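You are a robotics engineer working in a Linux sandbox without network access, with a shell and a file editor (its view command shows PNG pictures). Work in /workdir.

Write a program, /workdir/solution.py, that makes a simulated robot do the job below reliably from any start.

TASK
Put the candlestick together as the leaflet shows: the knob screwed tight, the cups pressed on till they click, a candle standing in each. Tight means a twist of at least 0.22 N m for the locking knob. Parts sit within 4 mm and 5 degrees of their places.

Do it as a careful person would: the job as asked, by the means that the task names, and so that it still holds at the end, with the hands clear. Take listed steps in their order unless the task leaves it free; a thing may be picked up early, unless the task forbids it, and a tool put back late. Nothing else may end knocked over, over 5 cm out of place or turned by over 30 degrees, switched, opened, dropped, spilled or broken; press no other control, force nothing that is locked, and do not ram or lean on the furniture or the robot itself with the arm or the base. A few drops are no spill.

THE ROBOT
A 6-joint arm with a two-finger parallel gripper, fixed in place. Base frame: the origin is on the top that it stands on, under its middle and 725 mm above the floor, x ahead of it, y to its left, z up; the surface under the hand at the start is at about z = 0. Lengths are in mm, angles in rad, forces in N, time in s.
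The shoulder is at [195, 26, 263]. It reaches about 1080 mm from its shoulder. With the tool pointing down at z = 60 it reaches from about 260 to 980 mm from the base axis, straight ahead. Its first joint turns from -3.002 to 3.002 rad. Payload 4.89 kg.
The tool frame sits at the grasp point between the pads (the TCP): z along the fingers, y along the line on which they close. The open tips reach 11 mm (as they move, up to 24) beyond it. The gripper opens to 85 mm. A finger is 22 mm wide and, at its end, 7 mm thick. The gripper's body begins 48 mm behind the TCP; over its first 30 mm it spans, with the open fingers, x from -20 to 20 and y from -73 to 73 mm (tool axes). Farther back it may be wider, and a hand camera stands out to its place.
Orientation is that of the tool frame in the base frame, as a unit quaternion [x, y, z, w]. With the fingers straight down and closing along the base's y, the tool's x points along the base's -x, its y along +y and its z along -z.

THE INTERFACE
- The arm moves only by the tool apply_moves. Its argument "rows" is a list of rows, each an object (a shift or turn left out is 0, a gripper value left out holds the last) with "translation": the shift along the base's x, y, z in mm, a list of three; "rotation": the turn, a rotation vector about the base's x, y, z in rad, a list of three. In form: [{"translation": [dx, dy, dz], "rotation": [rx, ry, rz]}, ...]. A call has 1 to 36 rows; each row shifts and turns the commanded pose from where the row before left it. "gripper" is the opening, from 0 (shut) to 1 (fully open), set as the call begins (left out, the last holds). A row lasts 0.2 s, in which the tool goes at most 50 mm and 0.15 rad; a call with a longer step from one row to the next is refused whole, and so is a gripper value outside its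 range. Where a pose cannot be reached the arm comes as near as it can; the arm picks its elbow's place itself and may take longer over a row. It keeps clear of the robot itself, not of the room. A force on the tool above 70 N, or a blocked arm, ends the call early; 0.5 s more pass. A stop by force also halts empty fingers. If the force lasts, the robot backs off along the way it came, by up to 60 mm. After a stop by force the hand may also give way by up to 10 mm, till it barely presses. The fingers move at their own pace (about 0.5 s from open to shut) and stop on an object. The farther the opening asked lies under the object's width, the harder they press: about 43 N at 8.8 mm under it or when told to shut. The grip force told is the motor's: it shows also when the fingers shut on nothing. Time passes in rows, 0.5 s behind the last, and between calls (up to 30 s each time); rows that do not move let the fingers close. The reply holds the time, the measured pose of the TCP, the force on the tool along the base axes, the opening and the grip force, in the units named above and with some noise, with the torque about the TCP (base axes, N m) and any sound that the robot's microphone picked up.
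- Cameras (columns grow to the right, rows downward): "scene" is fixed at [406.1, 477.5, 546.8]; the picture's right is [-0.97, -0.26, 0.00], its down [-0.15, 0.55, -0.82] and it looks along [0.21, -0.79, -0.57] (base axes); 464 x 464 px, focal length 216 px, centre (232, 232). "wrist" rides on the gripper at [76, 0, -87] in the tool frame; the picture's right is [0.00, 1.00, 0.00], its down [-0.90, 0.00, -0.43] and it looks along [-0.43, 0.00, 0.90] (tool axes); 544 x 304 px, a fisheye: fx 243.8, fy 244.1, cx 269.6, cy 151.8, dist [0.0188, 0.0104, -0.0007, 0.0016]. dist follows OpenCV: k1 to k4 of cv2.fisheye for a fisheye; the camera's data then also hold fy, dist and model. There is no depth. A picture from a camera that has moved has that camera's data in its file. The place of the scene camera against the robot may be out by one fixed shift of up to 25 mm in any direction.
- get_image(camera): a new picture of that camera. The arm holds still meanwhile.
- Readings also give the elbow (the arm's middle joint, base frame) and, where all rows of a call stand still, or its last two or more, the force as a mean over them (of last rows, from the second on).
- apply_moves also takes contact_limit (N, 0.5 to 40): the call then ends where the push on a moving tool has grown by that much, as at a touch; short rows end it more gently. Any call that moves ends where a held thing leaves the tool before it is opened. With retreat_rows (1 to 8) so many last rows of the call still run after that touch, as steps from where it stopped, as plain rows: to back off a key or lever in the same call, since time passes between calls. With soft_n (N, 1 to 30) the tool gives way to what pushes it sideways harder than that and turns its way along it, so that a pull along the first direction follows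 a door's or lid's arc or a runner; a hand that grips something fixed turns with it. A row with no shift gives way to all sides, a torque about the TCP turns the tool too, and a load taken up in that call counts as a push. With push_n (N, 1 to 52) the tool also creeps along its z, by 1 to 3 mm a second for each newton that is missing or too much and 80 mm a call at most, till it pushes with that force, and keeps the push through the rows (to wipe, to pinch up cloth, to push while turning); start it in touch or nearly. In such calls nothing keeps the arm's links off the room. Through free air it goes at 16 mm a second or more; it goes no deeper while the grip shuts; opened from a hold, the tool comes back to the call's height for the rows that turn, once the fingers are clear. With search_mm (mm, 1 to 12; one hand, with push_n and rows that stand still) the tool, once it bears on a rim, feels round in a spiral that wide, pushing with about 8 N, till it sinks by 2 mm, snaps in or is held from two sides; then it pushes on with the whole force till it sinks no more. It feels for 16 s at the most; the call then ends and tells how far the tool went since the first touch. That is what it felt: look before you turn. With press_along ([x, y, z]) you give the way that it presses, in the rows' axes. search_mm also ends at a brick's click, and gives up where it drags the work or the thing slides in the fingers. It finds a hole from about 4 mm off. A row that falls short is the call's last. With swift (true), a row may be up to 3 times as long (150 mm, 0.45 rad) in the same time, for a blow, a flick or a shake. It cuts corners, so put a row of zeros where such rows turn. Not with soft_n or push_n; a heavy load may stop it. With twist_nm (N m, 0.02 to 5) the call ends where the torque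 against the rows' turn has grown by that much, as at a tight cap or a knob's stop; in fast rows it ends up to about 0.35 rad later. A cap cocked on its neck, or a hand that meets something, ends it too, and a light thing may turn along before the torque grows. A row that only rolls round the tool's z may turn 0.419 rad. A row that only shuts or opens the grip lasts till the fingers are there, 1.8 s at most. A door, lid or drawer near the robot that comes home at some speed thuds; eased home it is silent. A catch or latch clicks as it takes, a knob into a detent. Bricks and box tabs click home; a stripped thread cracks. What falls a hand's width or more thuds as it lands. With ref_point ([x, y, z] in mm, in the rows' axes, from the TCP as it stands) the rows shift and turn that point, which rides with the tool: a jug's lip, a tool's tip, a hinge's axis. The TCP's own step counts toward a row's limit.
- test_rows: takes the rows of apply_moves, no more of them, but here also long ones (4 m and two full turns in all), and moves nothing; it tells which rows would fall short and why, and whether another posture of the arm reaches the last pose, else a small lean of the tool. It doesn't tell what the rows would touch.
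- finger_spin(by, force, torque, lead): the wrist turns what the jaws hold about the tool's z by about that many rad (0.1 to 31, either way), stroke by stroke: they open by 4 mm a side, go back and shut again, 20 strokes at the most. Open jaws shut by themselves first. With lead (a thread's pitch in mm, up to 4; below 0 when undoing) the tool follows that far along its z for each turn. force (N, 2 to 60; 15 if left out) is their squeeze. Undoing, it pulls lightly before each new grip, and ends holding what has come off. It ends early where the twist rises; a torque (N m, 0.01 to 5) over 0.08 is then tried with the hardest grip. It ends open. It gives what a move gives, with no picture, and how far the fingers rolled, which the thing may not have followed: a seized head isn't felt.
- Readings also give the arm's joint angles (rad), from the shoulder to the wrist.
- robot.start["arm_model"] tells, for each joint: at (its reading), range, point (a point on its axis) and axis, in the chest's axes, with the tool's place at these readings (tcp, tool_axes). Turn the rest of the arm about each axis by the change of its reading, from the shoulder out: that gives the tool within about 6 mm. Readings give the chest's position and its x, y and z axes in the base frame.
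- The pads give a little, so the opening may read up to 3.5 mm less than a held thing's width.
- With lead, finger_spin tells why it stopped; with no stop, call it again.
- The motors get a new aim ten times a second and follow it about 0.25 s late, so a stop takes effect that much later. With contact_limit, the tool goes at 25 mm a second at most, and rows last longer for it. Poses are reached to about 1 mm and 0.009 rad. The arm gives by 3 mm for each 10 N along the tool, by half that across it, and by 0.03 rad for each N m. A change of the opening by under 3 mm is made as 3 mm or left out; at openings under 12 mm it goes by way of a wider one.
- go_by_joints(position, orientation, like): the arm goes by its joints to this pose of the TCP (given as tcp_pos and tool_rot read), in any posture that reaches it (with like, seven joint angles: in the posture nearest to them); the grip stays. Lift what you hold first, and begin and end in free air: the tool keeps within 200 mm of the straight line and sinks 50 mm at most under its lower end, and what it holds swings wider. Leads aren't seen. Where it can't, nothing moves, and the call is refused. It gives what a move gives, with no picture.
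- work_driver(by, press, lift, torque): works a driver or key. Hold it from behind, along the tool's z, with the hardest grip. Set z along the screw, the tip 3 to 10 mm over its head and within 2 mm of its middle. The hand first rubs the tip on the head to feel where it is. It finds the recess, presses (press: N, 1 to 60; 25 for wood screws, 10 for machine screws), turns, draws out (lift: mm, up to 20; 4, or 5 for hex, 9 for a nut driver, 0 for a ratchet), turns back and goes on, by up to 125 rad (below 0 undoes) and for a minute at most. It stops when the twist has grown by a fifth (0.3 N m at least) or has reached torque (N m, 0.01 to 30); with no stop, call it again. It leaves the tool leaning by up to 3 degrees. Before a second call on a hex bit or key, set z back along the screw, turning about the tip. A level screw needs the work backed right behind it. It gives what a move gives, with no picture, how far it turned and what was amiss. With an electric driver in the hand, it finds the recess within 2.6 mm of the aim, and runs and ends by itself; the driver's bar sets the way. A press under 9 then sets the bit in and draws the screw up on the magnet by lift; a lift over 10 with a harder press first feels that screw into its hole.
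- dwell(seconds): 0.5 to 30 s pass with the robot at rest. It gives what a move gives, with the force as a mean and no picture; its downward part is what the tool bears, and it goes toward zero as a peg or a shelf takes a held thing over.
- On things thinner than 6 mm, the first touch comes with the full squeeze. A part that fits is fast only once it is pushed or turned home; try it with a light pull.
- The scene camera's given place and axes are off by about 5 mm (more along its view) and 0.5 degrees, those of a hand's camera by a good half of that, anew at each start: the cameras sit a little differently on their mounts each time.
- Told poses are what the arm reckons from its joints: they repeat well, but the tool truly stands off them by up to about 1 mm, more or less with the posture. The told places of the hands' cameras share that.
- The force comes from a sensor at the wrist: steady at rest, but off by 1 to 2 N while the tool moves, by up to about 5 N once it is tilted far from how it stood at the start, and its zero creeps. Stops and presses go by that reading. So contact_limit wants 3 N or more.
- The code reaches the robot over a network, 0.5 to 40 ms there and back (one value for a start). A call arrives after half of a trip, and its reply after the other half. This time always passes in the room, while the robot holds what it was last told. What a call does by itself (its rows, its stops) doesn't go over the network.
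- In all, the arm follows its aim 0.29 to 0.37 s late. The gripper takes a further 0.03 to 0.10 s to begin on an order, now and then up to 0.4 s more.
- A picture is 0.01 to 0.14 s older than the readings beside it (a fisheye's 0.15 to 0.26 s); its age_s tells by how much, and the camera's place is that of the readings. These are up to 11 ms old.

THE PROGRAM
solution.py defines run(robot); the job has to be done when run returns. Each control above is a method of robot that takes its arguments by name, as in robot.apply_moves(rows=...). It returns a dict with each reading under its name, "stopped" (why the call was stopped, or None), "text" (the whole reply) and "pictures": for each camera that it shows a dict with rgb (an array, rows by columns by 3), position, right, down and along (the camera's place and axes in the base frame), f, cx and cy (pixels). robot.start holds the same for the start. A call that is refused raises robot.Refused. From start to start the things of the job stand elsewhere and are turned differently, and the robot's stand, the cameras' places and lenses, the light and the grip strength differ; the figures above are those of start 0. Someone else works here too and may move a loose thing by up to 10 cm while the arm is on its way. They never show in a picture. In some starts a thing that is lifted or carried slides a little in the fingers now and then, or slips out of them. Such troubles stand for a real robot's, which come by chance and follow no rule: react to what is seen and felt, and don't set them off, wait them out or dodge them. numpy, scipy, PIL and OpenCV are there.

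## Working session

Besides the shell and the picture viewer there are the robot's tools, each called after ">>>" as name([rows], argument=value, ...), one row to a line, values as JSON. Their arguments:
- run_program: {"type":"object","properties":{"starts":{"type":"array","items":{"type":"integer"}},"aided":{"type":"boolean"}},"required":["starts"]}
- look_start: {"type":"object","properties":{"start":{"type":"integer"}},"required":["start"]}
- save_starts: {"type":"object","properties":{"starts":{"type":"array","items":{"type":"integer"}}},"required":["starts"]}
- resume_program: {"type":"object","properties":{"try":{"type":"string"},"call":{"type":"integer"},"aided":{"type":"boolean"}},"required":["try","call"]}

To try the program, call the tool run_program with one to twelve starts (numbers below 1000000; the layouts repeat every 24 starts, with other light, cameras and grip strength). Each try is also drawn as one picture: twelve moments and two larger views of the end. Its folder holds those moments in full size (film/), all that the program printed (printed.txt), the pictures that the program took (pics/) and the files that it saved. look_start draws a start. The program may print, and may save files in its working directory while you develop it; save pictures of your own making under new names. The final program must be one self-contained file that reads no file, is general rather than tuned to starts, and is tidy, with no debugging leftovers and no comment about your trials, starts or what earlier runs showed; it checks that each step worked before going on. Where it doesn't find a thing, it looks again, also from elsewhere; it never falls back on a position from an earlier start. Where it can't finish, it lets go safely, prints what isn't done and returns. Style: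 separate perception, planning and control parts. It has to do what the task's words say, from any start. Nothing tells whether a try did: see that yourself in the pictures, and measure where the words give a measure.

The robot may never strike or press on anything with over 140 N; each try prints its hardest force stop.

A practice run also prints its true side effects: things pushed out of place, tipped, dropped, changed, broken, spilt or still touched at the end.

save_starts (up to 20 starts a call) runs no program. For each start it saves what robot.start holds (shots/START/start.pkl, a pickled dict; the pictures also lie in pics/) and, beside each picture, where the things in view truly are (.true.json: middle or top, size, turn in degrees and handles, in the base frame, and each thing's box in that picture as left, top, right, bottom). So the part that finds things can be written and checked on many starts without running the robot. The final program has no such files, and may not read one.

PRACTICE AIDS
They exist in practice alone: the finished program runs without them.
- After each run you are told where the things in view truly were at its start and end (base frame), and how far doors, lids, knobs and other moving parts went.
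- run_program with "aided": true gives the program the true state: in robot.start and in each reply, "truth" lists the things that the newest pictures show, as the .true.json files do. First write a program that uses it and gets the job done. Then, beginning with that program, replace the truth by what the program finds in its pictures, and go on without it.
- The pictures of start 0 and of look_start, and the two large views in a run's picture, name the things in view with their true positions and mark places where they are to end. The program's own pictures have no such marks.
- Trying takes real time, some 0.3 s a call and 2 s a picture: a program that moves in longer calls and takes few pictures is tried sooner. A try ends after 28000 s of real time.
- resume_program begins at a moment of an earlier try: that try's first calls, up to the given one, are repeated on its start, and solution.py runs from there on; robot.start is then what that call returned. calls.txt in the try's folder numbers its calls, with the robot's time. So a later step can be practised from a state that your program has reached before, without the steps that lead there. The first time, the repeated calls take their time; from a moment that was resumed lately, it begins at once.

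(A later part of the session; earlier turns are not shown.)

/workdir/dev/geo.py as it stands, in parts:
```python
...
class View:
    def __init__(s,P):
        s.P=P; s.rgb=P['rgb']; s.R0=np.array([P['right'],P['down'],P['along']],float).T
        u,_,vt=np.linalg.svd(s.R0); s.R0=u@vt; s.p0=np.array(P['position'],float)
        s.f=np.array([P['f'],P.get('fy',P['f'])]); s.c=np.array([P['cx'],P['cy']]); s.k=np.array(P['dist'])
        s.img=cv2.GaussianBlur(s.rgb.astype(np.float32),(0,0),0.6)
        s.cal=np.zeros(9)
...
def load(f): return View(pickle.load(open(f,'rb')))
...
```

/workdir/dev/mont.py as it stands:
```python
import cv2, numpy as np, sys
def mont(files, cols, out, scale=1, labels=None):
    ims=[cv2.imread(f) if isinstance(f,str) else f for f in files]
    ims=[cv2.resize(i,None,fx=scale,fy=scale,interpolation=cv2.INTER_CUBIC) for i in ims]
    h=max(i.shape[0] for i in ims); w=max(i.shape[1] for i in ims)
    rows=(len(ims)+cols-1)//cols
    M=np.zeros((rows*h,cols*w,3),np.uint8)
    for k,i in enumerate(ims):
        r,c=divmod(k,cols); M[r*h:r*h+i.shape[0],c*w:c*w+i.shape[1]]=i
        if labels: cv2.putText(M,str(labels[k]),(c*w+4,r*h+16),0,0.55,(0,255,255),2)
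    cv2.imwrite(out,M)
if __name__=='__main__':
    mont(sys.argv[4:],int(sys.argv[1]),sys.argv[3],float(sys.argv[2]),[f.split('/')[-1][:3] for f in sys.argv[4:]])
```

View /workdir/view/a.png

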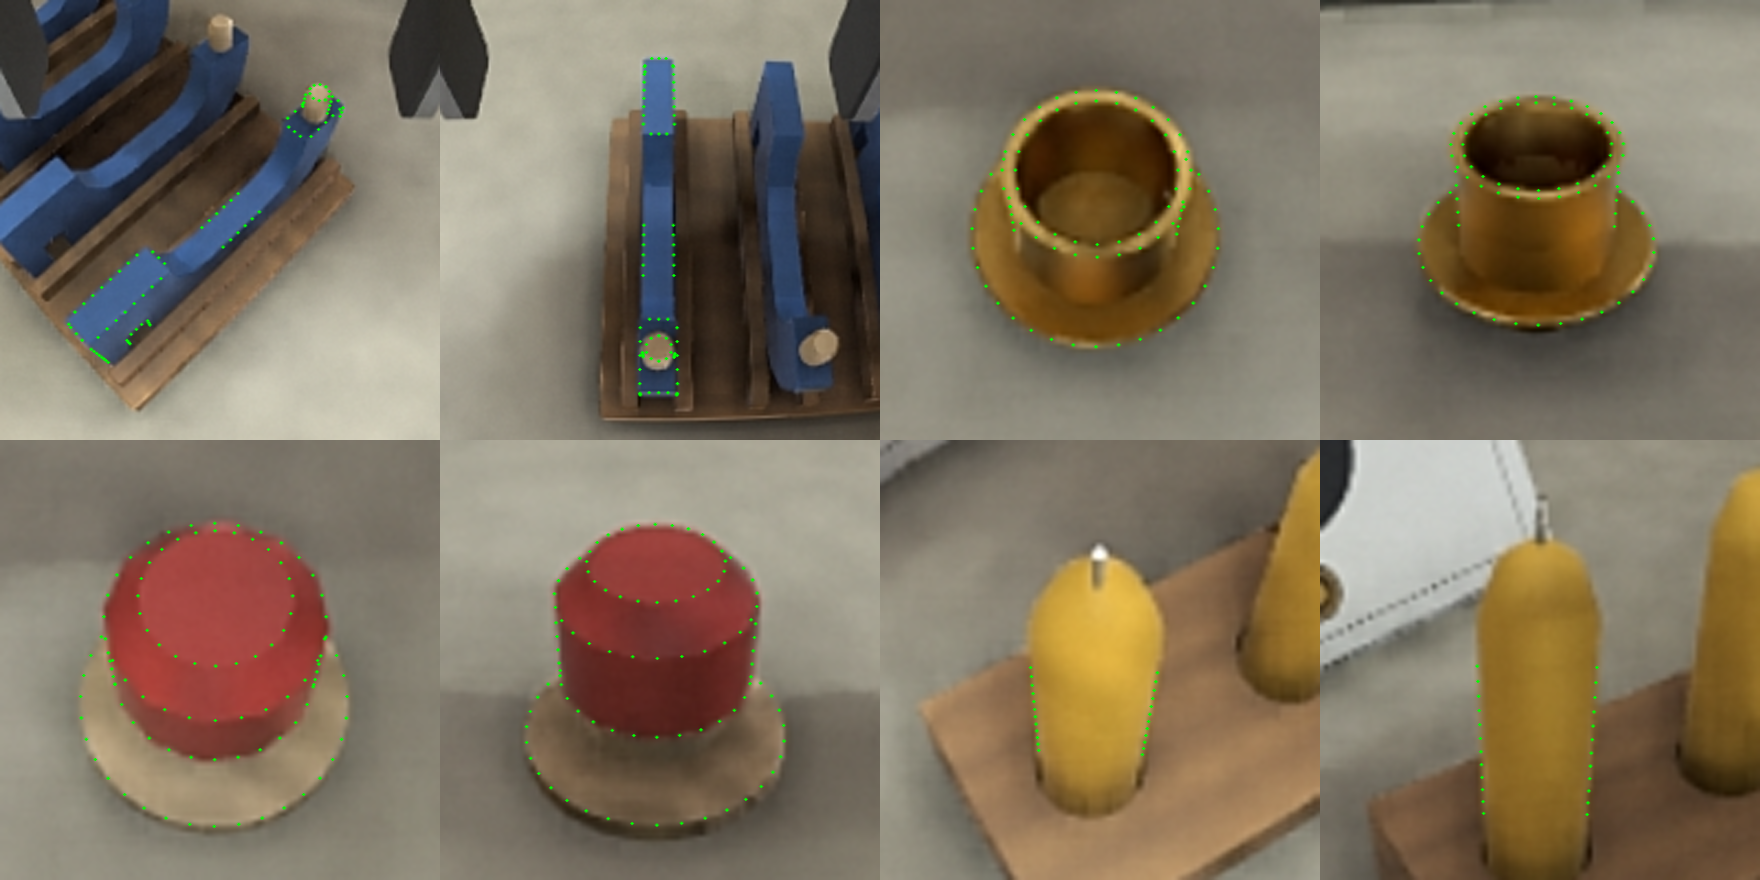

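```bash
mkdir -p /workdir/src; cd /workdir/src; cat > a_geometry.py <<'E'
"""Assemble the candlestick: four arms into the foot, the knob, four cups, four candles.

Lengths are in mm and angles in rad.  A pose is a 4 x 4 matrix in the base frame.
"""
from dataclasses import dataclass, field

import cv2
import numpy as np
from scipy.ndimage import maximum_filter
from scipy.spatial.transform import Rotation

# ======================================================================================
# Geometry
# ======================================================================================

EX, EY, UP = np.eye(3)
deg = np.radians


def frame(rotation=None, position=(0, 0, 0)):
    pose = np.eye(4)
    if rotation is not None:
        pose[:3, :3] = rotation
    pose[:3, 3] = position
    return pose


def turn(vector):
    return Rotation.from_rotvec(vector).as_matrix()


def turn_vector(rotation):
    return Rotation.from_matrix(rotation).as_rotvec()


def upright(x, y, z=0.0, yaw=0.0):
    return frame(turn(yaw * UP), (x, y, z))


def shifted(pose, shift):
    return frame(pose[:3, :3], pose[:3, 3] + shift)


def turned(pose, vector, about=None):
    """The pose turned by a rotation vector about a point (its own origin by default)."""
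    about = pose[:3, 3] if about is None else about
    rotation = turn(vector)
    return frame(rotation @ pose[:3, :3], about + rotation @ (pose[:3, 3] - about))


def inverse(pose):
    return frame(pose[:3, :3].T, -pose[:3, :3].T @ pose[:3, 3])


def carry(pose, points):
    return np.asarray(points, float) @ pose[:3, :3].T + pose[:3, 3]


def unit(vectors):
    return vectors / (np.linalg.norm(vectors, axis=-1, keepdims=True) + 1e-12)


def norm(vector):
    return float(np.linalg.norm(vector))


def wrap(angle):
    return (angle + np.pi) % (2 * np.pi) - np.pi


def bearing(vector):
    return float(np.arctan2(vector[1], vector[0]))


def level(yaw):
    return np.array([np.cos(yaw), np.sin(yaw), 0.0])


def angle_between(a, b):
    return float(np.arccos(np.clip(unit(a) @ unit(b), -1, 1)))


def tilt_of(pose):
    return angle_between(pose[:3, 2], UP)


def straightened(pose, about=None):
    """The pose turned the shortest way so that its z points up."""
    return turned(pose, unit(np.cross(pose[:3, 2], UP)) * tilt_of(pose), about)


def pointing_down(heading, lean=0.0):
    """Tool rotation with the camera facing the heading; a lean swings the tips that way too."""
    return turn(heading * UP) @ turn(-lean * EY) @ np.diag([-1.0, 1.0, -1.0])


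E
cat > b_shapes.py <<'E'
# ======================================================================================
# Shapes of the kit and of the hand
# ======================================================================================
# A shape tells which points lie in it, and gives sample points on the edges that an eye
# may see as rows of (point, tangent, outward direction where the edge is an outline).

FOOT_TOP, FOOT_RADIUS, STUD_TOP = 101.0, 72.0, 115.0
ARM_BOTTOM, ARM_TOP = 58.0, 102.0      # an arm's frame is that of the foot it hangs in
ARM_IN_RACK = 12.0 - ARM_BOTTOM
PEG_RADIUS, PEG_TOP = 110.0, 114.0
CUP_FLOOR, CUP_RIM = 15.0, 35.0
CANDLE_LENGTH, CANDLE_IN_RACK = 96.0, 6.0


def edge_rows(points, tangents, outward):
    points = np.atleast_2d(points)
    return np.hstack([points, np.broadcast_to(tangents, points.shape),
                      np.broadcast_to(outward, points.shape)])


def line_edge(start, end, outward=(0, 0, 0), spacing=3.0, margin=1.8):
    start, end = np.array(start, float), np.array(end, float)
    length = norm(end - start)
    count = max(1, round((length - 2 * margin) / spacing) + 1)
    along = np.linspace(margin, length - margin, count) if count > 1 else np.array([length / 2])
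    tangent = (end - start) / length
    return edge_rows(start + along[:, None] * tangent, tangent, outward)


def crease_edge(start, end, normals, eye, sharp=True, **spacing):
    """The edge between two faces, if it is an outline or a sharp crease in plain view."""
    sight = unit(eye - (np.array(start) + end) / 2)
    facing = np.array(normals) @ sight
    if facing.max() > 0.1 and facing.min() <= 0:
        return line_edge(start, end, np.sum(normals, axis=0), **spacing)
    if sharp and facing.min() > 0:
        return line_edge(start, end, **spacing)
    return np.zeros((0, 9))


class Outline:
    """A closed plane outline, counter-clockwise, with a lookup table of its inner part."""

    CELL = 0.25

    def __init__(self, corners):
        self.corners = np.array(corners, float)
        sides = unit(np.roll(self.corners, -1, axis=0) - self.corners)
        self.normals = np.c_[sides[:, 1], -sides[:, 0]]
        self.sharp = (self.normals * np.roll(self.normals, 1, axis=0)).sum(1) < np.cos(deg(38))
        self.low = self.corners.min(0) - 1
        size = np.ceil((self.corners.max(0) + 1 - self.low) / self.CELL).astype(int)
        table = np.zeros(size[::-1], np.uint8)
        cv2.fillPoly(table, [np.round((self.corners - self.low) / self.CELL).astype(np.int32)], 1)
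        self.table = cv2.erode(table, np.ones((5, 5), np.uint8)).astype(bool)

    def holds(self, u, v):
        rows, columns = self.table.shape
        i = np.clip((u - self.low[0]) / self.CELL + 0.5, 0, columns - 1).astype(int)
        j = np.clip((v - self.low[1]) / self.CELL + 0.5, 0, rows - 1).astype(int)
        return self.table[j, i]


class Lathe:
    """A body of revolution about z, from its (radius, z) profile, bottom to top."""

    round = True

    def __init__(self, profile, colour=None, faint=(), centre=(0, 0, 0), spacing=3.0):
        self.profile = np.array(profile, float)
        self.outline = Outline(profile + [(-r, z) for r, z in profile[-2:0:-1]])
        self.colour, self.faint, self.spacing = colour, faint, spacing
        self.centre = np.array(centre, float)
        self.middle = self.centre + UP * (self.profile[:, 1].min() + self.profile[:, 1].max()) / 2
        self.reach = norm([self.profile[:, 0].max(), np.ptp(self.profile[:, 1]) / 2])

    def holds(self, points):
        points = points - self.centre
        return self.outline.holds(np.hypot(points[..., 0], points[..., 1]), points[..., 2])

    def edges(self, eye):
        eye = eye - self.centre
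        rows = np.vstack([part(k, eye) for k in range(1, len(self.profile) - 1)
                          for part in (self._ring, self._flanks)])
        rows[:, :3] += self.centre
        return rows

    def _ring(self, k, eye):
        radius, z = self.profile[k]
        angles = np.linspace(0, 2 * np.pi, max(12, int(2 * np.pi * radius / self.spacing)), False)
        radial = np.c_[np.cos(angles), np.sin(angles), 0 * angles]
        points = radius * radial + z * UP
        normals = [n[0] * radial + n[1] * UP for n in self.outline.normals[k - 1:k + 1]]
        facing = np.array([(n * unit(eye - points)).sum(1) for n in normals])
        rim = (facing.max(0) > 0) & (facing.min(0) <= 0)
        crease = (facing.min(0) > 0) & self.outline.sharp[k] & (k not in self.faint)
        outward = (normals[0] + normals[1]) * rim[:, None]
        return edge_rows(points, np.cross(UP, radial), outward)[rim | crease]

    def _flanks(self, k, eye):
        (r0, z0), (r1, z1) = self.profile[k:k + 2]
        rows = [np.zeros((0, 9))]
        if z1 - z0 > 2.4:
            cosine = (r0 + (r1 - r0) / (z1 - z0) * (eye[2] - z0)) / (norm(eye[:2]) + 1e-9)
            for side in (1, -1) if abs(cosine) < 0.9 else ():
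                radial = level(bearing(eye) + side * np.arccos(cosine))
                rows.append(line_edge(r0 * radial + z0 * UP, r1 * radial + z1 * UP, radial))
        return np.vstack(rows)


class ArmShape:
    """A flat arm in the x-z plane: hook and notch at small x, the peg at the far end."""

    round, colour = False, 'blue'
    middle, reach = np.array([65.0, 0, 84]), 63.0
    HALF = 5.0
    outline = Outline([(10.5, 58), (19.5, 58), (19.5, 80), (28.5, 80), (28.5, 58), (85, 58), (98, 61),
                       (108, 68), (115, 78), (119, 90), (120, 96), (120, 102), (100, 102), (97.3, 91.5),
                       (95, 85.5), (90.5, 81.3), (84, 79.5), (58, 79.5), (52, 81), (47.5, 84.7),
                       (44.3, 92), (41.5, 102), (10.5, 102)])
    peg = Lathe([(0, 101), (4, 101), (4, 112.3), (3, 114), (0, 114)], faint=(1, 2, 3),
                centre=(PEG_RADIUS, 0, 0), spacing=1.6)

    def holds(self, points):
        flat = self.outline.holds(points[..., 0], points[..., 2]) & (np.abs(points[..., 1]) < self.HALF - 0.3)
        return flat | self.peg.holds(points)

    def edges(self, eye):
        corners, normals = (np.insert(a, 1, 0, axis=1) for a in (self.outline.corners, self.outline.normals))
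        rows = [self.peg.edges(eye)]
        for k, corner in enumerate(corners):
            following = corners[(k + 1) % len(corners)]
            for side in (EY, -EY):
                rows.append(crease_edge(corner + self.HALF * side, following + self.HALF * side,
                                        (normals[k], side), eye, spacing=3.5))
            rows.append(crease_edge(corner - self.HALF * EY, corner + self.HALF * EY,
                                    (normals[k - 1], normals[k]), eye, self.outline.sharp[k],
                                    spacing=1.0, margin=2.0))
        return np.vstack(rows)


class FootShape:
    """A round plate, a neck, and a square box with a slot in each wall round the stud."""

    round, colour = False, 'black'
    middle, reach = np.array([0.0, 0, 45]), 86.0
    OUTER, INNER, SLOT, SILL, FLOOR = 28.0, 20.0, 5.5, 80.0, 50.0
    plate = Lathe([(0, 0), (72, 0), (72, 10.4), (0, 10.4)], 'black', faint=(1, 2), spacing=7.0)
    core = Lathe([(0, 10), (23, 10), (14, 25), (14, 50), (4, 50), (4, STUD_TOP), (0, STUD_TOP)])

    def __init__(self):
        a, b, g = self.OUTER, self.INNER, self.SLOT
        corners = [(a, g), (a, a), (g, a), (g, b), (b, b), (b, g)]
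        self.top = self._fourfold([line_edge((*p, FOOT_TOP), (*q, FOOT_TOP), spacing=2.5)
                                   for p, q in zip(corners, corners[1:] + corners[:1])])

    @staticmethod
    def _fourfold(rows):
        vectors = np.vstack(rows).reshape(-1, 3, 3)
        return np.vstack([(vectors @ turn(k * np.pi / 2 * UP).T).reshape(-1, 9) for k in range(4)])

    def holds(self, points):
        x, y, z = np.abs(points[..., 0]), np.abs(points[..., 1]), points[..., 2]
        wide, narrow = np.maximum(x, y), np.minimum(x, y)
        box = (wide < self.OUTER - 0.3) & (z > self.FLOOR) & (z < FOOT_TOP - 0.3)
        hollow = (wide < self.INNER + 0.3) & (z > self.FLOOR + 6) | (narrow < self.SLOT + 0.3) & (z > self.SILL)
        return box & ~hollow | self.plate.holds(points) | self.core.holds(points)

    def edges(self, eye):
        return np.vstack([self.top, self.plate.edges(eye)])


class HandShape:
    """The fingers and the gripper's body in the tool frame, a little oversize."""

    middle, reach = np.array([0.0, 0, -30]), 110.0

    def __init__(self, width):
        self.half, self.tip = width / 2, tip_reach(width)

    def holds(self, points):
        x, y, back = np.abs(points[..., 0]), np.abs(points[..., 1]), self.tip - points[..., 2]
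        pads = (x < 12.5) & (y > self.half - 1.2) & (y < self.half + 10 + 0.25 * back) & (back > -1.5) & (back < 45)
        inner = np.interp(back, [36, 52, 85], [self.half - 1.2, self.half - 8, 0])
        links = (x < 21) & (y > inner) & (y < self.half + 42) & (back > 36)
        return pads | links | (x < 40) & (y < 45) & (points[..., 2] < -52)


def tip_reach(width):
    """How far the finger tips lie beyond the TCP at this opening."""
    return 24.0 - 13.0 * (width / 85.0) ** 2.2


FOOT, ARM = FootShape(), ArmShape()
KNOB = Lathe([(0, 0), (23, 0), (23, 3.9), (11.6, 3.9), (11.6, 17), (16.2, 17), (16.2, 33), (10.8, 39.1),
              (0, 39.1)], 'red', faint=(3, 4))
CUP = Lathe([(0, 0), (7.3, 0), (7.3, 12), (20, 14), (20, 15.2), (13, 15.2), (13, 33), (13.55, 35.1),
             (11.5, 35.1), (11, 32), (11, 15.2), (0, 15.2)], 'brass', faint=(2, 4, 5, 9, 10))
CANDLE = Lathe([(0, 0), (10.1, 0), (10.1, 81), (9.4, 86), (7.6, 91), (4.6, 94.6), (1.5, 96), (0, 96)], 'wax')


E
cat > c_camera.py <<'E'
# ======================================================================================
# Perception: pictures, and fitting shapes to them
# ======================================================================================

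CAMERA_AT = np.array([76.3, 0.0, -86.3])
CAMERA_PITCH = deg(25.5)
CAMERA_MOUNT = frame(turn(-CAMERA_PITCH * EY) @ turn(np.pi / 2 * UP), CAMERA_AT)
MOUNT_DOUBT = np.array([3.0, 3.0, 5.0, 0.008, 0.008, 0.008])


def sample(image, pixels):
    """Image values at (column, row) positions of any leading shape."""
    pixels = np.asarray(pixels, np.float32)
    flat = pixels.reshape(-1, 2)
    padded = np.vstack([flat, np.zeros((-len(flat) % 512 + 512, 2), np.float32)]).reshape(-1, 512, 2)
    values = cv2.remap(image, padded, None, cv2.INTER_LINEAR, borderMode=cv2.BORDER_REPLICATE)
    return values.reshape(-1, *image.shape[2:])[:len(flat)].reshape(*pixels.shape[:-1], *image.shape[2:])


class Optics:
    """What has been learnt about one camera: its mounting error and its colour cast."""

    def __init__(self):
        self.error = np.eye(4)
        self.white = np.ones(3, np.float32)


class View:
    """One picture with its camera; a wrist picture also knows the tool's pose and opening."""

    def __init__(self, picture, optics, width=None):
        self.optics = optics
        self.rgb = np.asarray(picture['rgb'])
        axes = np.array([picture['right'], picture['down'], picture['along']], float).T
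        self.told = frame(Rotation.from_matrix(axes).as_matrix(), picture['position'])
        self.focal = np.array([picture['f'], picture.get('fy', picture['f'])], float)
        self.centre = np.array([picture['cx'], picture['cy']], float)
        self.fisheye = picture.get('model') == 'fisheye'
        self.distortion = np.r_[np.asarray(picture.get('dist', np.zeros(4)))[3::-1], 1.0]
        self.smooth = cv2.GaussianBlur(self.rgb.astype(np.float32), (0, 0), 0.7)
        self.tool = self.told @ inverse(CAMERA_MOUNT)
        self.own_parts = [] if width is None else [(HandShape(width), self.tool)]
        self._colours = None

    @property
    def pose(self):
        return self.told @ self.optics.error

    @property
    def eye(self):
        return self.pose[:3, 3]

    def lens(self, local):
        """Pixels of points that are given in the camera's axes."""
        radius = np.hypot(local[..., 0], local[..., 1]) + 1e-9
        angle = np.arctan2(radius, local[..., 2])
        if self.fisheye:
            angle = np.minimum(angle, 1.7)
            bent = angle * np.polyval(self.distortion, angle ** 2)
        else:
            bent = np.tan(np.minimum(angle, 1.5))
        return local[..., :2] * (bent / radius)[..., None] * self.focal + self.centre

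    def project(self, points):
        return self.lens(carry(inverse(self.pose), points))

    def in_frame(self, pixels, margin=3):
        rows, columns = self.rgb.shape[:2]
        inside = (pixels > margin).all(-1) & (pixels < [columns - 1 - margin, rows - 1 - margin]).all(-1)
        if self.fisheye:
            inside &= np.linalg.norm(pixels - self.centre, axis=-1) < columns / 2 - 6
        return inside

    def hidden(self, points, solids):
        """Which points have the hand or one of the (shape, pose) solids in front of them."""
        hidden = np.zeros(len(points), bool)
        rays = unit(self.eye - points)
        for shape, pose in self.own_parts + list(solids):
            offset = carry(pose, shape.middle) - points
            nearest = (offset * rays).sum(1)
            near = np.flatnonzero((np.linalg.norm(offset - nearest[:, None] * rays, axis=1) < shape.reach) & ~hidden)
            steps = nearest[near, None] + np.arange(-shape.reach, shape.reach, 1.2)
            between = (steps > 0.8) & (steps < np.linalg.norm(self.eye - points[near], axis=1)[:, None] - 20)
            probes = carry(inverse(pose), points[near, None] + steps[..., None] * rays[near, None])
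            hidden[near] = (shape.holds(probes) & between).any(1)
        return hidden

    def colour(self, name):
        if self._colours is None:
            self._colours = colour_maps(self.smooth / self.optics.white)
        return self._colours[name]


class Edges:
    """The edge samples of a shape that one view can see."""

    def __init__(self, view, shape, pose, others=()):
        rows = shape.edges(carry(inverse(pose), view.eye))
        points = carry(pose, rows[:, :3])
        pixels = view.project(points)
        tangents = view.project(points + rows[:, 3:6] @ pose[:3, :3].T) - pixels
        scale = view.focal[0] / np.linalg.norm(points - view.eye, axis=1)
        keep = view.in_frame(pixels) & (np.linalg.norm(tangents, axis=1) > 0.25 * scale) & (points[:, 2] > -3)
        keep[keep] = ~view.hidden(points[keep], [(shape, pose), *others])
        self.view, self.local, self.pixels = view, rows[keep, :3], pixels[keep]
        self.normals = unit(tangents[keep]) @ np.array([[0.0, 1.0], [-1.0, 0.0]])
        outward = view.project(points[keep] + rows[keep, 6:] @ pose[:3, :3].T) - self.pixels
        self.outline = rows[keep, 6:].any(1)
        self.normals[(outward * self.normals).sum(1) < 0] *= -1

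    def find(self, window):
        """Look across each sample for a colour step; sets targets and found."""
        offsets = np.arange(-window - 1, window + 1.01, 0.25)
        across = self.pixels[:, None] + offsets[:, None] * self.normals[:, None]
        along = self.normals[:, None, ::-1] * [1, -1]
        profile = sum(sample(self.view.smooth, across + k * along) for k in (-1, 0, 1)) / 3
        step = np.linalg.norm(profile[:, 4:] - profile[:, :-4], axis=2)
        offsets, before, here, after = offsets[3:-3], step[:, :-2], step[:, 1:-1], step[:, 2:]
        merit = np.where((here >= before) & (here > after), here * np.exp(-0.5 * (offsets / window) ** 2), 0)
        best = np.arange(len(merit)), merit.argmax(1)
        curve = np.minimum(before[best] - 2 * here[best] + after[best], -1e-6)
        self.offsets = offsets[best[1]] + np.clip(0.125 * (before[best] - after[best]) / curve, -0.2, 0.2)
        self.targets = self.pixels + self.offsets[:, None] * self.normals
        self.strength = np.clip((merit[best] - 2.5) / 9, 0, 1)
        return self

    def linearise(self, pose, pivot):
        """Misses in pixels, and their rates by a (shift, turn) of the shape and of the camera."""
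        camera = self.view.pose
        points = carry(pose, self.local)
        local = carry(inverse(camera), points)
        pixels = self.view.lens(local)
        rate = np.stack([((self.view.lens(local + 0.01 * e) - pixels) * self.normals).sum(1) / 0.01
                         for e in np.eye(3)], axis=1)
        world = rate @ camera[:3, :3].T
        misses = ((self.targets - pixels) * self.normals).sum(1)
        return misses, np.c_[world, np.cross(points - pivot, world)], -np.c_[rate, np.cross(local, rate)]


@dataclass
class Fit:
    pose: np.ndarray
    share: float      # part of the edge samples that lie on an edge in the pictures
    count: int


def fit_shape(shape, pose, views, doubt, others=(), windows=(4, 2.5, 1.5, 1.5), axes=None,
              pivot=None, calibrate=False):
    """Fit a shape's pose to the edges in the views.

    doubt gives the prior spread of the shift along and the turn about the given axes (the
    base's by default) at the pivot.  With calibrate, the camera's mounting is fitted too.
    """
    basis = np.kron(np.eye(2), np.eye(3) if axes is None else axes)
    pivot = shape.middle if pivot is None else pivot
    spread = np.r_[doubt, MOUNT_DOUBT if calibrate else np.zeros(6)] + 1e-6
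    optics = views[0].optics
    total = np.r_[np.zeros(6), optics.error[:3, 3], turn_vector(optics.error[:3, :3])] * calibrate
    for window in windows:
        edges = [Edges(view, shape, pose, others).find(window) for view in views]
        strength = np.concatenate([e.strength for e in edges])
        if len(strength) < 8:
            return Fit(pose, 0.0, len(strength))
        for scale in (window / 2, window / 4, window / 4, window / 5):
            about = carry(pose, pivot)
            misses, by_shape, by_camera = map(np.concatenate, zip(*(e.linearise(pose, about) for e in edges)))
            rates = np.c_[by_shape @ basis, by_camera] * spread
            weights = strength / (1 + (misses / scale) ** 2) / 0.7 ** 2
            step = spread * np.linalg.solve(rates.T @ (rates * weights[:, None]) + np.eye(12),
                                            rates.T @ (weights * misses) - total / spread)
            total += step
            move = basis @ step[:6]
            pose = shifted(turned(pose, move[3:], about), move[:3])
            if calibrate:
                optics.error = optics.error @ frame(turn(step[9:]), step[6:9])
    return Fit(pose, float(np.mean((np.abs(misses) < 0.8) & (strength > 0.1))), len(misses))


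E
cat > /workdir/dev/t1.py <<'E'
import sys,pickle,time
exec(''.join(open(f'/workdir/src/{n}.py').read() for n in ('a_geometry','b_shapes','c_camera')))
sys.path.insert(0,'/workdir/dev')
from mont import mont
np.set_printoptions(precision=2,suppress=True,linewidth=200)
def overlay(v,items,others=(),h=60,size=440,c=None):
    c=v.project(carry(items[0][1],items[0][0].middle)) if c is None else c
    x0,y0=int(c[0])-h,int(c[1])-h; sc=size/(2*h)
    im=cv2.warpAffine(v.rgb[...,::-1].copy(),np.array([[sc,0,-x0*sc],[0,sc,-y0*sc]]),(size,size),flags=cv2.INTER_CUBIC)
    for shape,pose in items:
        e=Edges(v,shape,pose,others)
        for u,o in zip((e.pixels-[x0,y0])*sc,e.outline): cv2.circle(im,(int(u[0]*16),int(u[1]*16)),18,(0,255,0) if o else (255,0,255),-1,cv2.LINE_AA,4)
    return im[::-1,::-1].copy()
if __name__=='__main__':
    D='/workdir/runs/007_start9/'; O=Optics()
    L=lambda n:View(pickle.load(open(D+n+'.pkl','rb')),O,85)
    V=[L(f'foot{k:02d}') for k in range(14)]
    for ks in ((1,3,5,8),(1,5,11),(0,3,6),(0,2,4,6,7,9),range(14)):
        O.error=np.eye(4); t=time.time()
        f=fit_shape(FOOT,upright(496,-87,0,deg(4)),[V[k] for k in ks],[5,5,1,0,0,.1],windows=(6,4,3,2,1.5,1.5),calibrate=True)
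        print(ks,f.pose[:3,3],np.degrees(bearing(f.pose[:3,0])),f.share,f.count,O.error[:3,3],turn_vector(O.error[:3,:3])*100,time.time()-t)
    ims=[overlay(V[3],[(FOOT,f.pose)],h=110)]
    V=[L(f'arm{k}') for k in range(9)]
    P=upright(779,-256,ARM_IN_RACK,deg(-125))@frame(None,(-65,0,0))
    f=fit_shape(ARM,P,V,[3,3,1,.02,.02,.1]); print(f.share,carry(f.pose,[65,0,0]),np.degrees(turn_vector(f.pose[:3,:3])))
    ims+=[overlay(V[k],[(ARM,f.pose)],h=100) for k in (0,7,4)]
    for n,S,P in (('cup',CUP,upright(650,-321)),('knob',KNOB,upright(569,-295)),('candle',CANDLE,upright(417,-347,6))):
        V=[L(f'{n}{k}') for k in range(6)]
        f=fit_shape(S,P,V,[3,3,1,.02,.02,0]); print(f.share,f.pose[:3,3],np.degrees(turn_vector(f.pose[:3,:3])))
        for v in V: g=fit_shape(S,P,[v],[3,3,0,0,0,0]); print('  ',round(g.share,2),g.pose[:2,3]-f.pose[:2,3],end='')
        print()
        ims+=[overlay(V[k],[(S,f.pose)],h=45 if n!='candle' else 70) for k in ((0,) if n!='candle' else (0,5))]
    mont(ims,4,'/workdir/view/a.png')
E
python3 /workdir/dev/t1.py
```

```text
(1, 3, 5, 8) [495.21 -86.79   0.16] 4.470059314749998 0.9471544715447154 738 [ 0.66  0.03 -4.11] [-0.08 -0.27 -0.04] 0.16835570335388184
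(1, 5, 11) [495.08 -86.59  -0.12] 4.354942650797784 0.9652509652509652 518 [ 0.85  0.08 -3.56] [-0.02 -0.4   0.19] 0.11901521682739258
(0, 3, 6) [495.46 -86.85  -0.11] 4.526001436172566 0.9457943925233645 535 [ 0.64 -0.06 -3.77] [-0.11 -0.26 -0.18] 0.12604594230651855
(0, 2, 4, 6, 7, 9) [495.41 -86.74  -0.64] 4.554557908679242 0.9685658153241651 1018 [ 0.72 -0.2  -3.18] [-0.12 -0.31 -0.2 ] 0.2230057716369629
range(0, 14) [495.17 -86.69  -0.4 ] 4.33699249646617 0.9501661129568106 2408 [ 0.74 -0.08 -3.57] [-0.08 -0.34  0.17] 0.4745204448699951
0.7598499061913696 [ 780.28 -256.73  -45.9 ] [   0.44   -0.87 -125.5 ]
0.7760252365930599 [ 649.59 -320.76    0.26] [ 0.25  0.16 -0.  ]
   0.89 [ 0.13 -0.2 ]   0.85 [ 0.2  -0.26]   0.86 [-0.07 -0.21]   0.91 [ 0.2  -0.11]   0.75 [ 0.05 -0.73]   0.73 [-0.19 -1.74]
0.8639281129653402 [ 568.05 -295.11   -0.01] [-0.03  0.01  0.  ]
   0.83 [-0.12  0.06]   0.83 [ 0.35 -0.09]   0.85 [-0.09  0.06]   0.92 [ 0.09 -0.11]   0.91 [-0.13  0.17]   0.89 [0.08 0.02]
0.7836538461538461 [ 416.26 -347.16    5.61] [-0.08  0.01 -0.  ]
   0.8 [0.26 0.35]   0.74 [-0.06  0.47]   0.82 [0.3 0. ]   1.0 [-0.21 -0.11]   0.73 [0.25 0.57]   0.69 [0.6  1.02]
```

View /workdir/view/a.png

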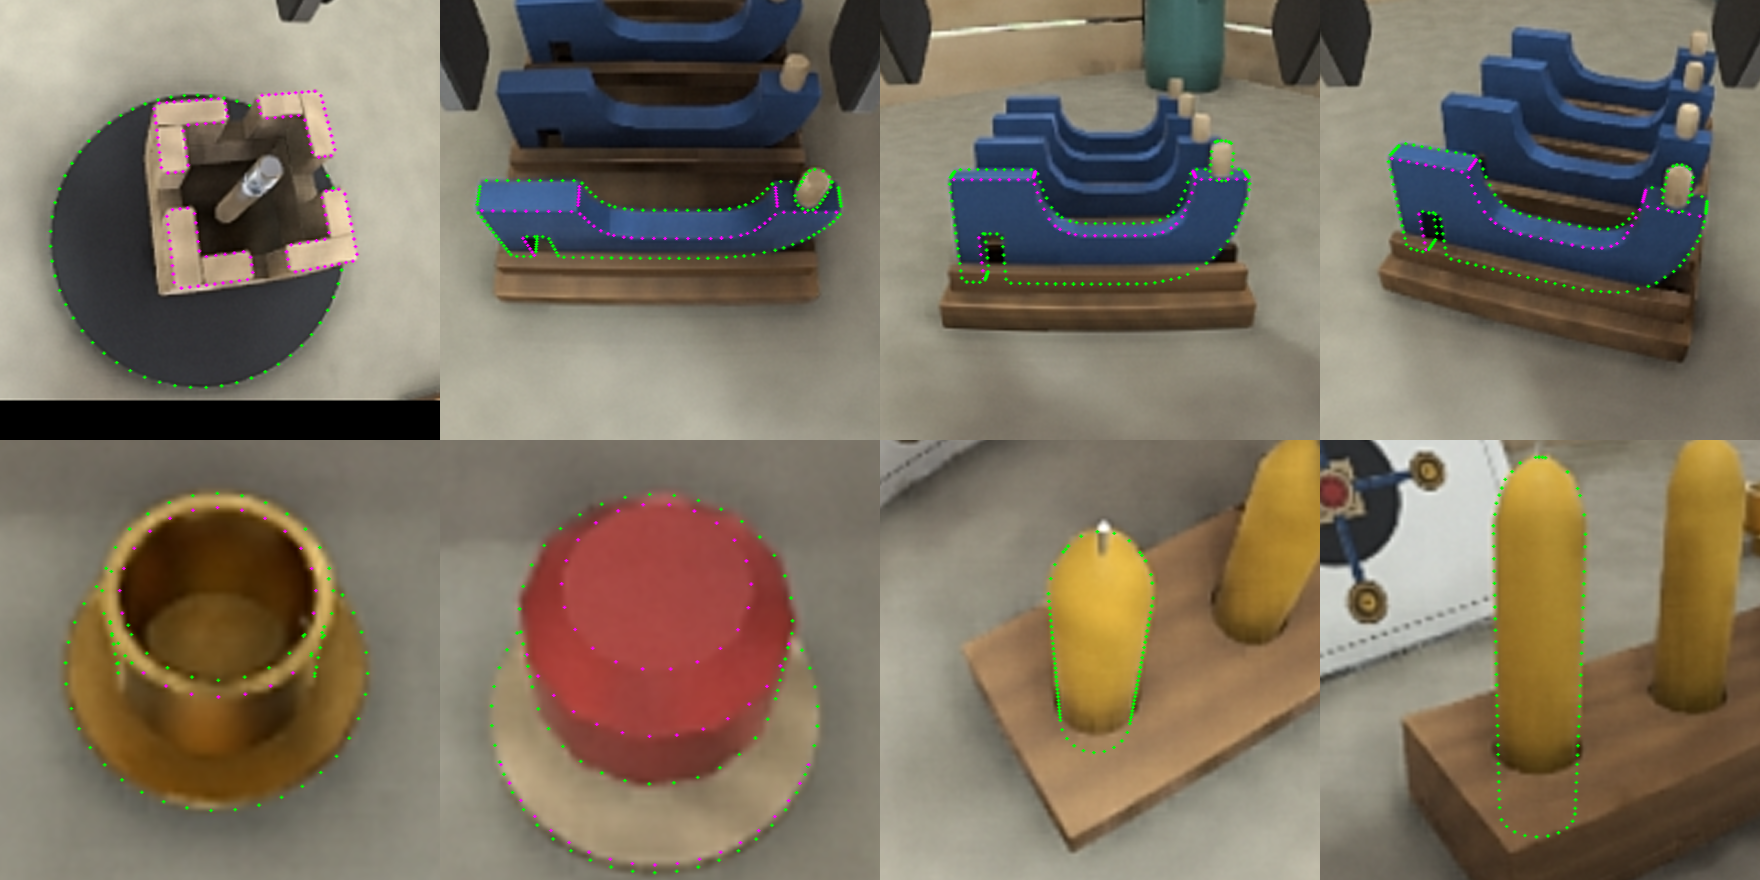

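```bash
cd /workdir/src; python3 - <<'E'
s=open('b_shapes.py').read()
s=s.replace("(7.3, 12), (20, 14), (20, 15.2), (13, 15.2)","(7.3, 12), (20, 14.8), (20, 15.3), (13, 15.2)")
s=s.replace('''class HandShape:''','''class Block:
    """A box that stands on its frame's origin; it only hides and blocks other things."""

    def __init__(self, length, width, height):
        self.half = np.array([length, width, height]) / 2
        self.middle, self.reach = UP * height / 2, norm(self.half)

    def holds(self, points):
        return (np.abs(points - self.middle) < self.half).all(-1)


class HandShape:''')
open('b_shapes.py','w').write(s)
E
cat > f_hand.py <<'E'
# ======================================================================================
# Control: the hand
# ======================================================================================

STILL = {'translation': [0.0, 0.0, 0.0]}
FULL_OPENING = 85.0


class Hand:
    """The robot's hand: moves to absolute poses, grips, feels and takes pictures."""

    def __init__(self, robot):
        self.robot = robot
        self.reading = robot.start
        self.aim = self.pose
        self.optics = Optics()
        self.settled = False

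    @property
    def pose(self):
        return frame(Rotation.from_quat(self.reading['tool_rot']).as_matrix(), self.reading['tcp_pos'])

    @property
    def width(self):
        return float(self.reading['grip_width'])

    @property
    def force(self):
        return np.array(self.reading['force'], float)

    def call(self, name, **arguments):
        """Use a control that leaves the commanded pose where the tool ends up."""
        self.reading = getattr(self.robot, name)(**arguments)
        self.aim, self.settled = self.pose, False
        return self.reading

    def rows_to(self, start, goal, step, roll_step=0.4):
        shift = goal[:3, 3] - start[:3, 3]
        vector = turn_vector(goal[:3, :3] @ start[:3, :3].T)
        count = int(max(1, np.ceil(norm(shift) / step), np.ceil(norm(vector) / 0.145)))
        return [{'translation': (shift / count).tolist(), 'rotation': (vector / count).tolist()}] * count

    def move(self, *goals, step=45.0, settle=0, opening=None, **options):
        """Go through the poses in straight lines; False if the move was cut short."""
        starts = (self.aim, *goals)
        rows = [row for start, goal in zip(starts, goals) for row in self.rows_to(start, goal, step)]
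        rows += [STILL] * settle
        if opening is not None:
            options['gripper'] = float(np.clip(opening / FULL_OPENING, 0, 1))
        for first in range(0, len(rows), 36):
            self.call('apply_moves', rows=rows[first:first + 36], **options)
            if self.reading['stopped'] or 'stopped in row' in self.reading['text']:
                return False
        if norm(self.pose[:3, 3] - starts[-1][:3, 3]) > 12:
            return False
        self.aim, self.settled = starts[-1], settle >= 2
        return True

    def grip(self, opening):
        self.move(settle=2, opening=opening)
        return self.width

    def look(self):
        if not self.settled:
            self.move(settle=2)
        return View(self.robot.get_image(camera='wrist')['pictures']['wrist'], self.optics, self.width)


E
cat > /workdir/dev/harness.py <<'E'
import pickle as _pk
np.set_printoptions(precision=2,suppress=True,linewidth=200)
class Spy:
    """dev only: logs calls and saves pictures"""
    def __init__(s,robot,verbose=True):
        s.r=robot; s.start=robot.start; s.Refused=robot.Refused; s.n=0; s.last=robot.start; s.truth=robot.start.get('truth'); s.verbose=verbose
        s.log=open('log.txt','w')
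        _pk.dump(dict(robot.start),open('start.pkl','wb'))
    def __getattr__(s,name):
        def f(**kw):
            s.n+=1
            r=getattr(s.r,name)(**kw)
            if r.get('truth') is not None: s.truth=r['truth']
            if name=='get_image':
                _pk.dump(dict(r['pictures'][kw['camera']],width=s.last['grip_width'],tcp=s.last['tcp_pos'],rot=s.last['tool_rot'],truth=r.get('truth')),open(f'v{s.n:03d}.pkl','wb'))
                s.log.write(f'[{s.n}] picture {kw["camera"]}\n')
            elif name=='test_rows': s.log.write(f'[{s.n}] test {r["text"]}\n')
            else:
                s.last=r
                skip=('time','tcp_pos','tool_rot','force:','torque','grip_','joint','elbow','chest')
                extra=' | '.join(l for l in r['text'].split('\n') if not l.startswith(skip))
                o={k:v for k,v in kw.items() if k!='rows'}
                s.log.write(f"[{s.n}] t={r['time']} {name} {len(kw.get('rows',[]))} {o} p={r['tcp_pos']} F={r['force']} M={r['torque']} w={r['grip_width']} g={r['grip_force']} stopped={r['stopped']} {extra}\n")
            s.log.flush()
            return r
        return f
    def say(s,*a):
        s.log.write('   # '+' '.join(str(x) for x in a)+'\n'); s.log.flush()
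    def things(s,name): return [t for t in s.truth if name in t['name']]
E
cat > /workdir/dev/mk.sh <<'E'
#!/bin/bash
cd /workdir; cat src/a_geometry.py src/b_shapes.py src/c_camera.py src/f_hand.py dev/harness.py "$@" > solution.py
E
chmod +x /workdir/dev/mk.sh
cat > /workdir/dev/x1.py <<'E'
def viewpoint(target,heading,lean,dist):
    R=pointing_down(heading,lean); cam=frame(R)@CAMERA_MOUNT
    return frame(R,np.array(target)-dist*cam[:3,2]-cam[:3,3])
def over(hand,goal,z=190):
    a=hand.aim.copy(); a[2,3]=max(z,a[2,3]); b=goal.copy(); b[2,3]=max(z,goal[2,3])
    h0=bearing(-a[:3,0]); h1=bearing(-b[:3,0]); q0=bearing(a[:3,3]-[60,0,0])-.3; q1=bearing(b[:3,3]-[60,0,0])-.3
    hm=((q0+wrap(h0-q0))+(q1+wrap(h1-q1)))/2
    return a,frame(pointing_down(hm),(a[:3,3]+b[:3,3])/2),b,goal
def d6(a,b):
    d=inverse(a)@b; return np.r_[d[:3,3],np.degrees(turn_vector(d[:3,:3]))]
def run(robot):
    r=Spy(robot); hand=Hand(r); say=r.say
    T0=r.truth
    t=r.things('foot')[0]
    hand.move(*over(hand,viewpoint(np.r_[t['centre'][:2],90],0,0,170)),settle=2); hand.look(); t=r.things('foot')[0]
    foot=upright(*t['centre'][:2],0,deg(t['yaw'])); V=[]
    for h,l in ((0,0),(-2.2,0.3),(1.8,-0.3),(0,0.5)):
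        hand.move(*over(hand,viewpoint(foot[:3,3]+[0,0,90],h,l,160),140),settle=2); V.append(hand.look())
    f=fit_shape(FOOT,foot,V,[5,5,1,0,0,.1],windows=(6,4,3,2,1.5,1.5),calibrate=True); foot=f.pose
    say('foot',f.share,foot[:3,3],hand.optics.error[:3,3],turn_vector(hand.optics.error[:3,:3]))
    for k,t in enumerate([t for t in T0 if t['name']=='candlestick arm']):
        yaw=deg(t['yaw']); P=upright(*t['centre'][:2],ARM_IN_RACK,yaw)@frame(None,(-65,0,0))
        rack=(Block(120,170,22),upright(*t['centre'][:2],0,yaw))
        G=frame(pointing_down(0),(45,0,94.5))
        hand.move(*over(hand,shifted(P@G,60*UP)),settle=2,opening=28); v=hand.look()
        f=fit_shape(ARM,P,[v],[3,3,.2,.01,0,.1],[rack],axes=P[:3,:3]); say('arm',f.share,d6(P,f.pose)); P=f.pose
        hand.move(P@G,step=25,settle=1); hand.grip(0); v=hand.look()
        H=inverse(v.tool)@P
        f=fit_shape(ARM,P,[v],[1,1,.2,.01,0,.02],[rack],axes=P[:3,:3]); say('gripped',f.share,d6(P,f.pose)); H=inverse(v.tool)@f.pose; say('H',d6(inverse(G),H))
        slot=foot@upright(0,0,0,k*np.pi/2)
        hand.move(*over(hand,shifted(slot@inverse(H),48*UP)),settle=2)
        for it in range(3):
            v=hand.look()
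            f=fit_shape(FOOT,foot,[v],[2,2,.1,0,0,.03],[(ARM,v.tool@H)]); say('foot',f.share,d6(foot,f.pose)); foot=f.pose
            f=fit_shape(ARM,v.tool@H,[v],[1,.5,.5,.01,.01,.01],axes=slot[:3,:3],pivot=(45,0,90)); H2=inverse(v.tool)@f.pose; say('held',f.share,f.count,d6(H,H2))
            slot=foot@upright(0,0,0,k*np.pi/2)
            err=d6(slot@frame(None,(24,0,70+48)),v.tool@H2@frame(None,(24,0,70))); say('err',err)
            if it==2 or np.abs(err[:2]).max()<0.2: break
            goal=shifted(slot@inverse(H2),48*UP)
            hand.move(goal@inverse(v.tool)@hand.aim,settle=2)
        ok=hand.move(shifted(hand.aim,-52*UP),step=5,contact_limit=6,settle=0)
        v=hand.look(); say('end',d6(slot,v.tool@H2))
        hand.grip(28); hand.move(shifted(hand.aim,60*UP),settle=2); v=hand.look()
        f=fit_shape(ARM,slot,[v],[2,2,2,.05,.05,.05],[(FOOT,foot)],axes=slot[:3,:3]); say('placed',f.share,d6(slot,f.pose),[x for x in r.things('arm') if x['centre'][2]>60])
    t=[t for t in T0 if 'knob' in t['name']][0]; P=upright(*t['centre'][:2])
    hand.move(*over(hand,frame(pointing_down(0),P[:3,3]+[0,0,80])),settle=2,opening=55); v=hand.look()
    f=fit_shape(KNOB,P,[v],[3,3,0,0,0,0]); P=f.pose; say('knob',f.share,P[:3,3])
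    hand.move(frame(pointing_down(0),P[:3,3]+[0,0,36]),settle=1); hand.grip(20); v=hand.look()
    f=fit_shape(KNOB,P,[v],[2,2,.2,0,0,0]); H=inverse(v.tool)@f.pose; say('knob',f.share,d6(P,f.pose),H[:3,3])
    hand.move(*over(hand,frame(pointing_down(0),foot[:3,3]+[0,0,36+125])),settle=2); v=hand.look()
    f=fit_shape(KNOB,v.tool@H,[v],[1,1,1,0.02,0.02,0]); say('knob',f.share,d6(v.tool@H,f.pose),f.pose[:3,3]-foot[:3,3])
    hand.move(shifted(hand.aim,-25*UP),step=3,contact_limit=6); hand.look()
    for k in range(3):
        hand.call('finger_spin',by=12,force=20,torque=0.3,lead=1.25); hand.look(); say(r.things('knob'))
E
/workdir/dev/mk.sh dev/x1.py
```

```text
(no output)
```

>>> run_program(starts=[9], aided=true)

```text
start 9: the program ran to its end; ended at 269 s after 97 calls; force stops 0; side effects: none; picture: runs/008_start9/film.png
truly, at the start (base frame, mm): candlestick foot middle [525.0, -45.0, 57.0], turned -178.0 degrees; candlestick arm middle [882.0, -329.0, 40.0], turned -125.0 degrees; taper candle middle [417.0, -347.0, 54.0], turned 174.0 degrees; candlestick arm middle [848.0, -305.0, 40.0], turned -125.0 degrees; taper candle middle [367.0, -342.0, 54.0], turned 174.0 degrees; candlestick arm middle [814.0, -280.0, 40.0], turned -125.0 degrees; taper candle middle [317.0, -337.0, 54.0], turned 174.0 degrees; candlestick arm middle [779.0, -256.0, 40.0], turned -125.0 degrees; taper candle middle [267.0, -332.0, 54.0], turned 174.0 degrees; candle cup middle [650.0, -321.0, 18.0], turned -100.0 degrees; candle cup middle [219.0, -139.0, 18.0], turned 68.0 degrees; candle cup middle [119.0, -298.0, 18.0], turned -77.0 degrees; candle cup middle [196.0, -440.0, 18.0], turned -111.0 degrees; locking knob middle [569.0, -295.0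, 20.0], turned -156.0 degrees
truly, at the end (base frame, mm): candlestick foot middle [524.0, -45.0, 57.0], turned -177.0 degrees; candlestick arm middle [460.0, -48.0, 85.0], turned -177.0 degrees; taper candle middle [417.0, -347.0, 54.0], turned 174.0 degrees; candlestick arm middle [528.0, -109.0, 85.0], turned -87.0 degrees; taper candle middle [367.0, -342.0, 54.0], turned 174.0 degrees; candlestick arm middle [589.0, -41.0, 85.0], turned 3.0 degrees; taper candle middle [317.0, -337.0, 54.0], turned 174.0 degrees; candlestick arm middle [519.0, 48.0, 34.0], turned 90.0 degrees; taper candle middle [267.0, -332.0, 54.0], turned 174.0 degrees; candle cup middle [650.0, -321.0, 18.0], turned -100.0 degrees; candle cup middle [219.0, -139.0, 18.0], turned 68.0 degrees; candle cup middle [119.0, -298.0, 18.0], turned -77.0 degrees; candle cup middle [196.0, -440.0, 18.0], turned -111.0 degrees; locking knob middle [524.0, -45.0, 122.0], turned -67.0 degrees; cup holder middle [290.0, -215.0, 12.0], turned 180.0 degrees; candle holder middle [342.0, -340.0, 14.0], turned 174.0 degrees
```

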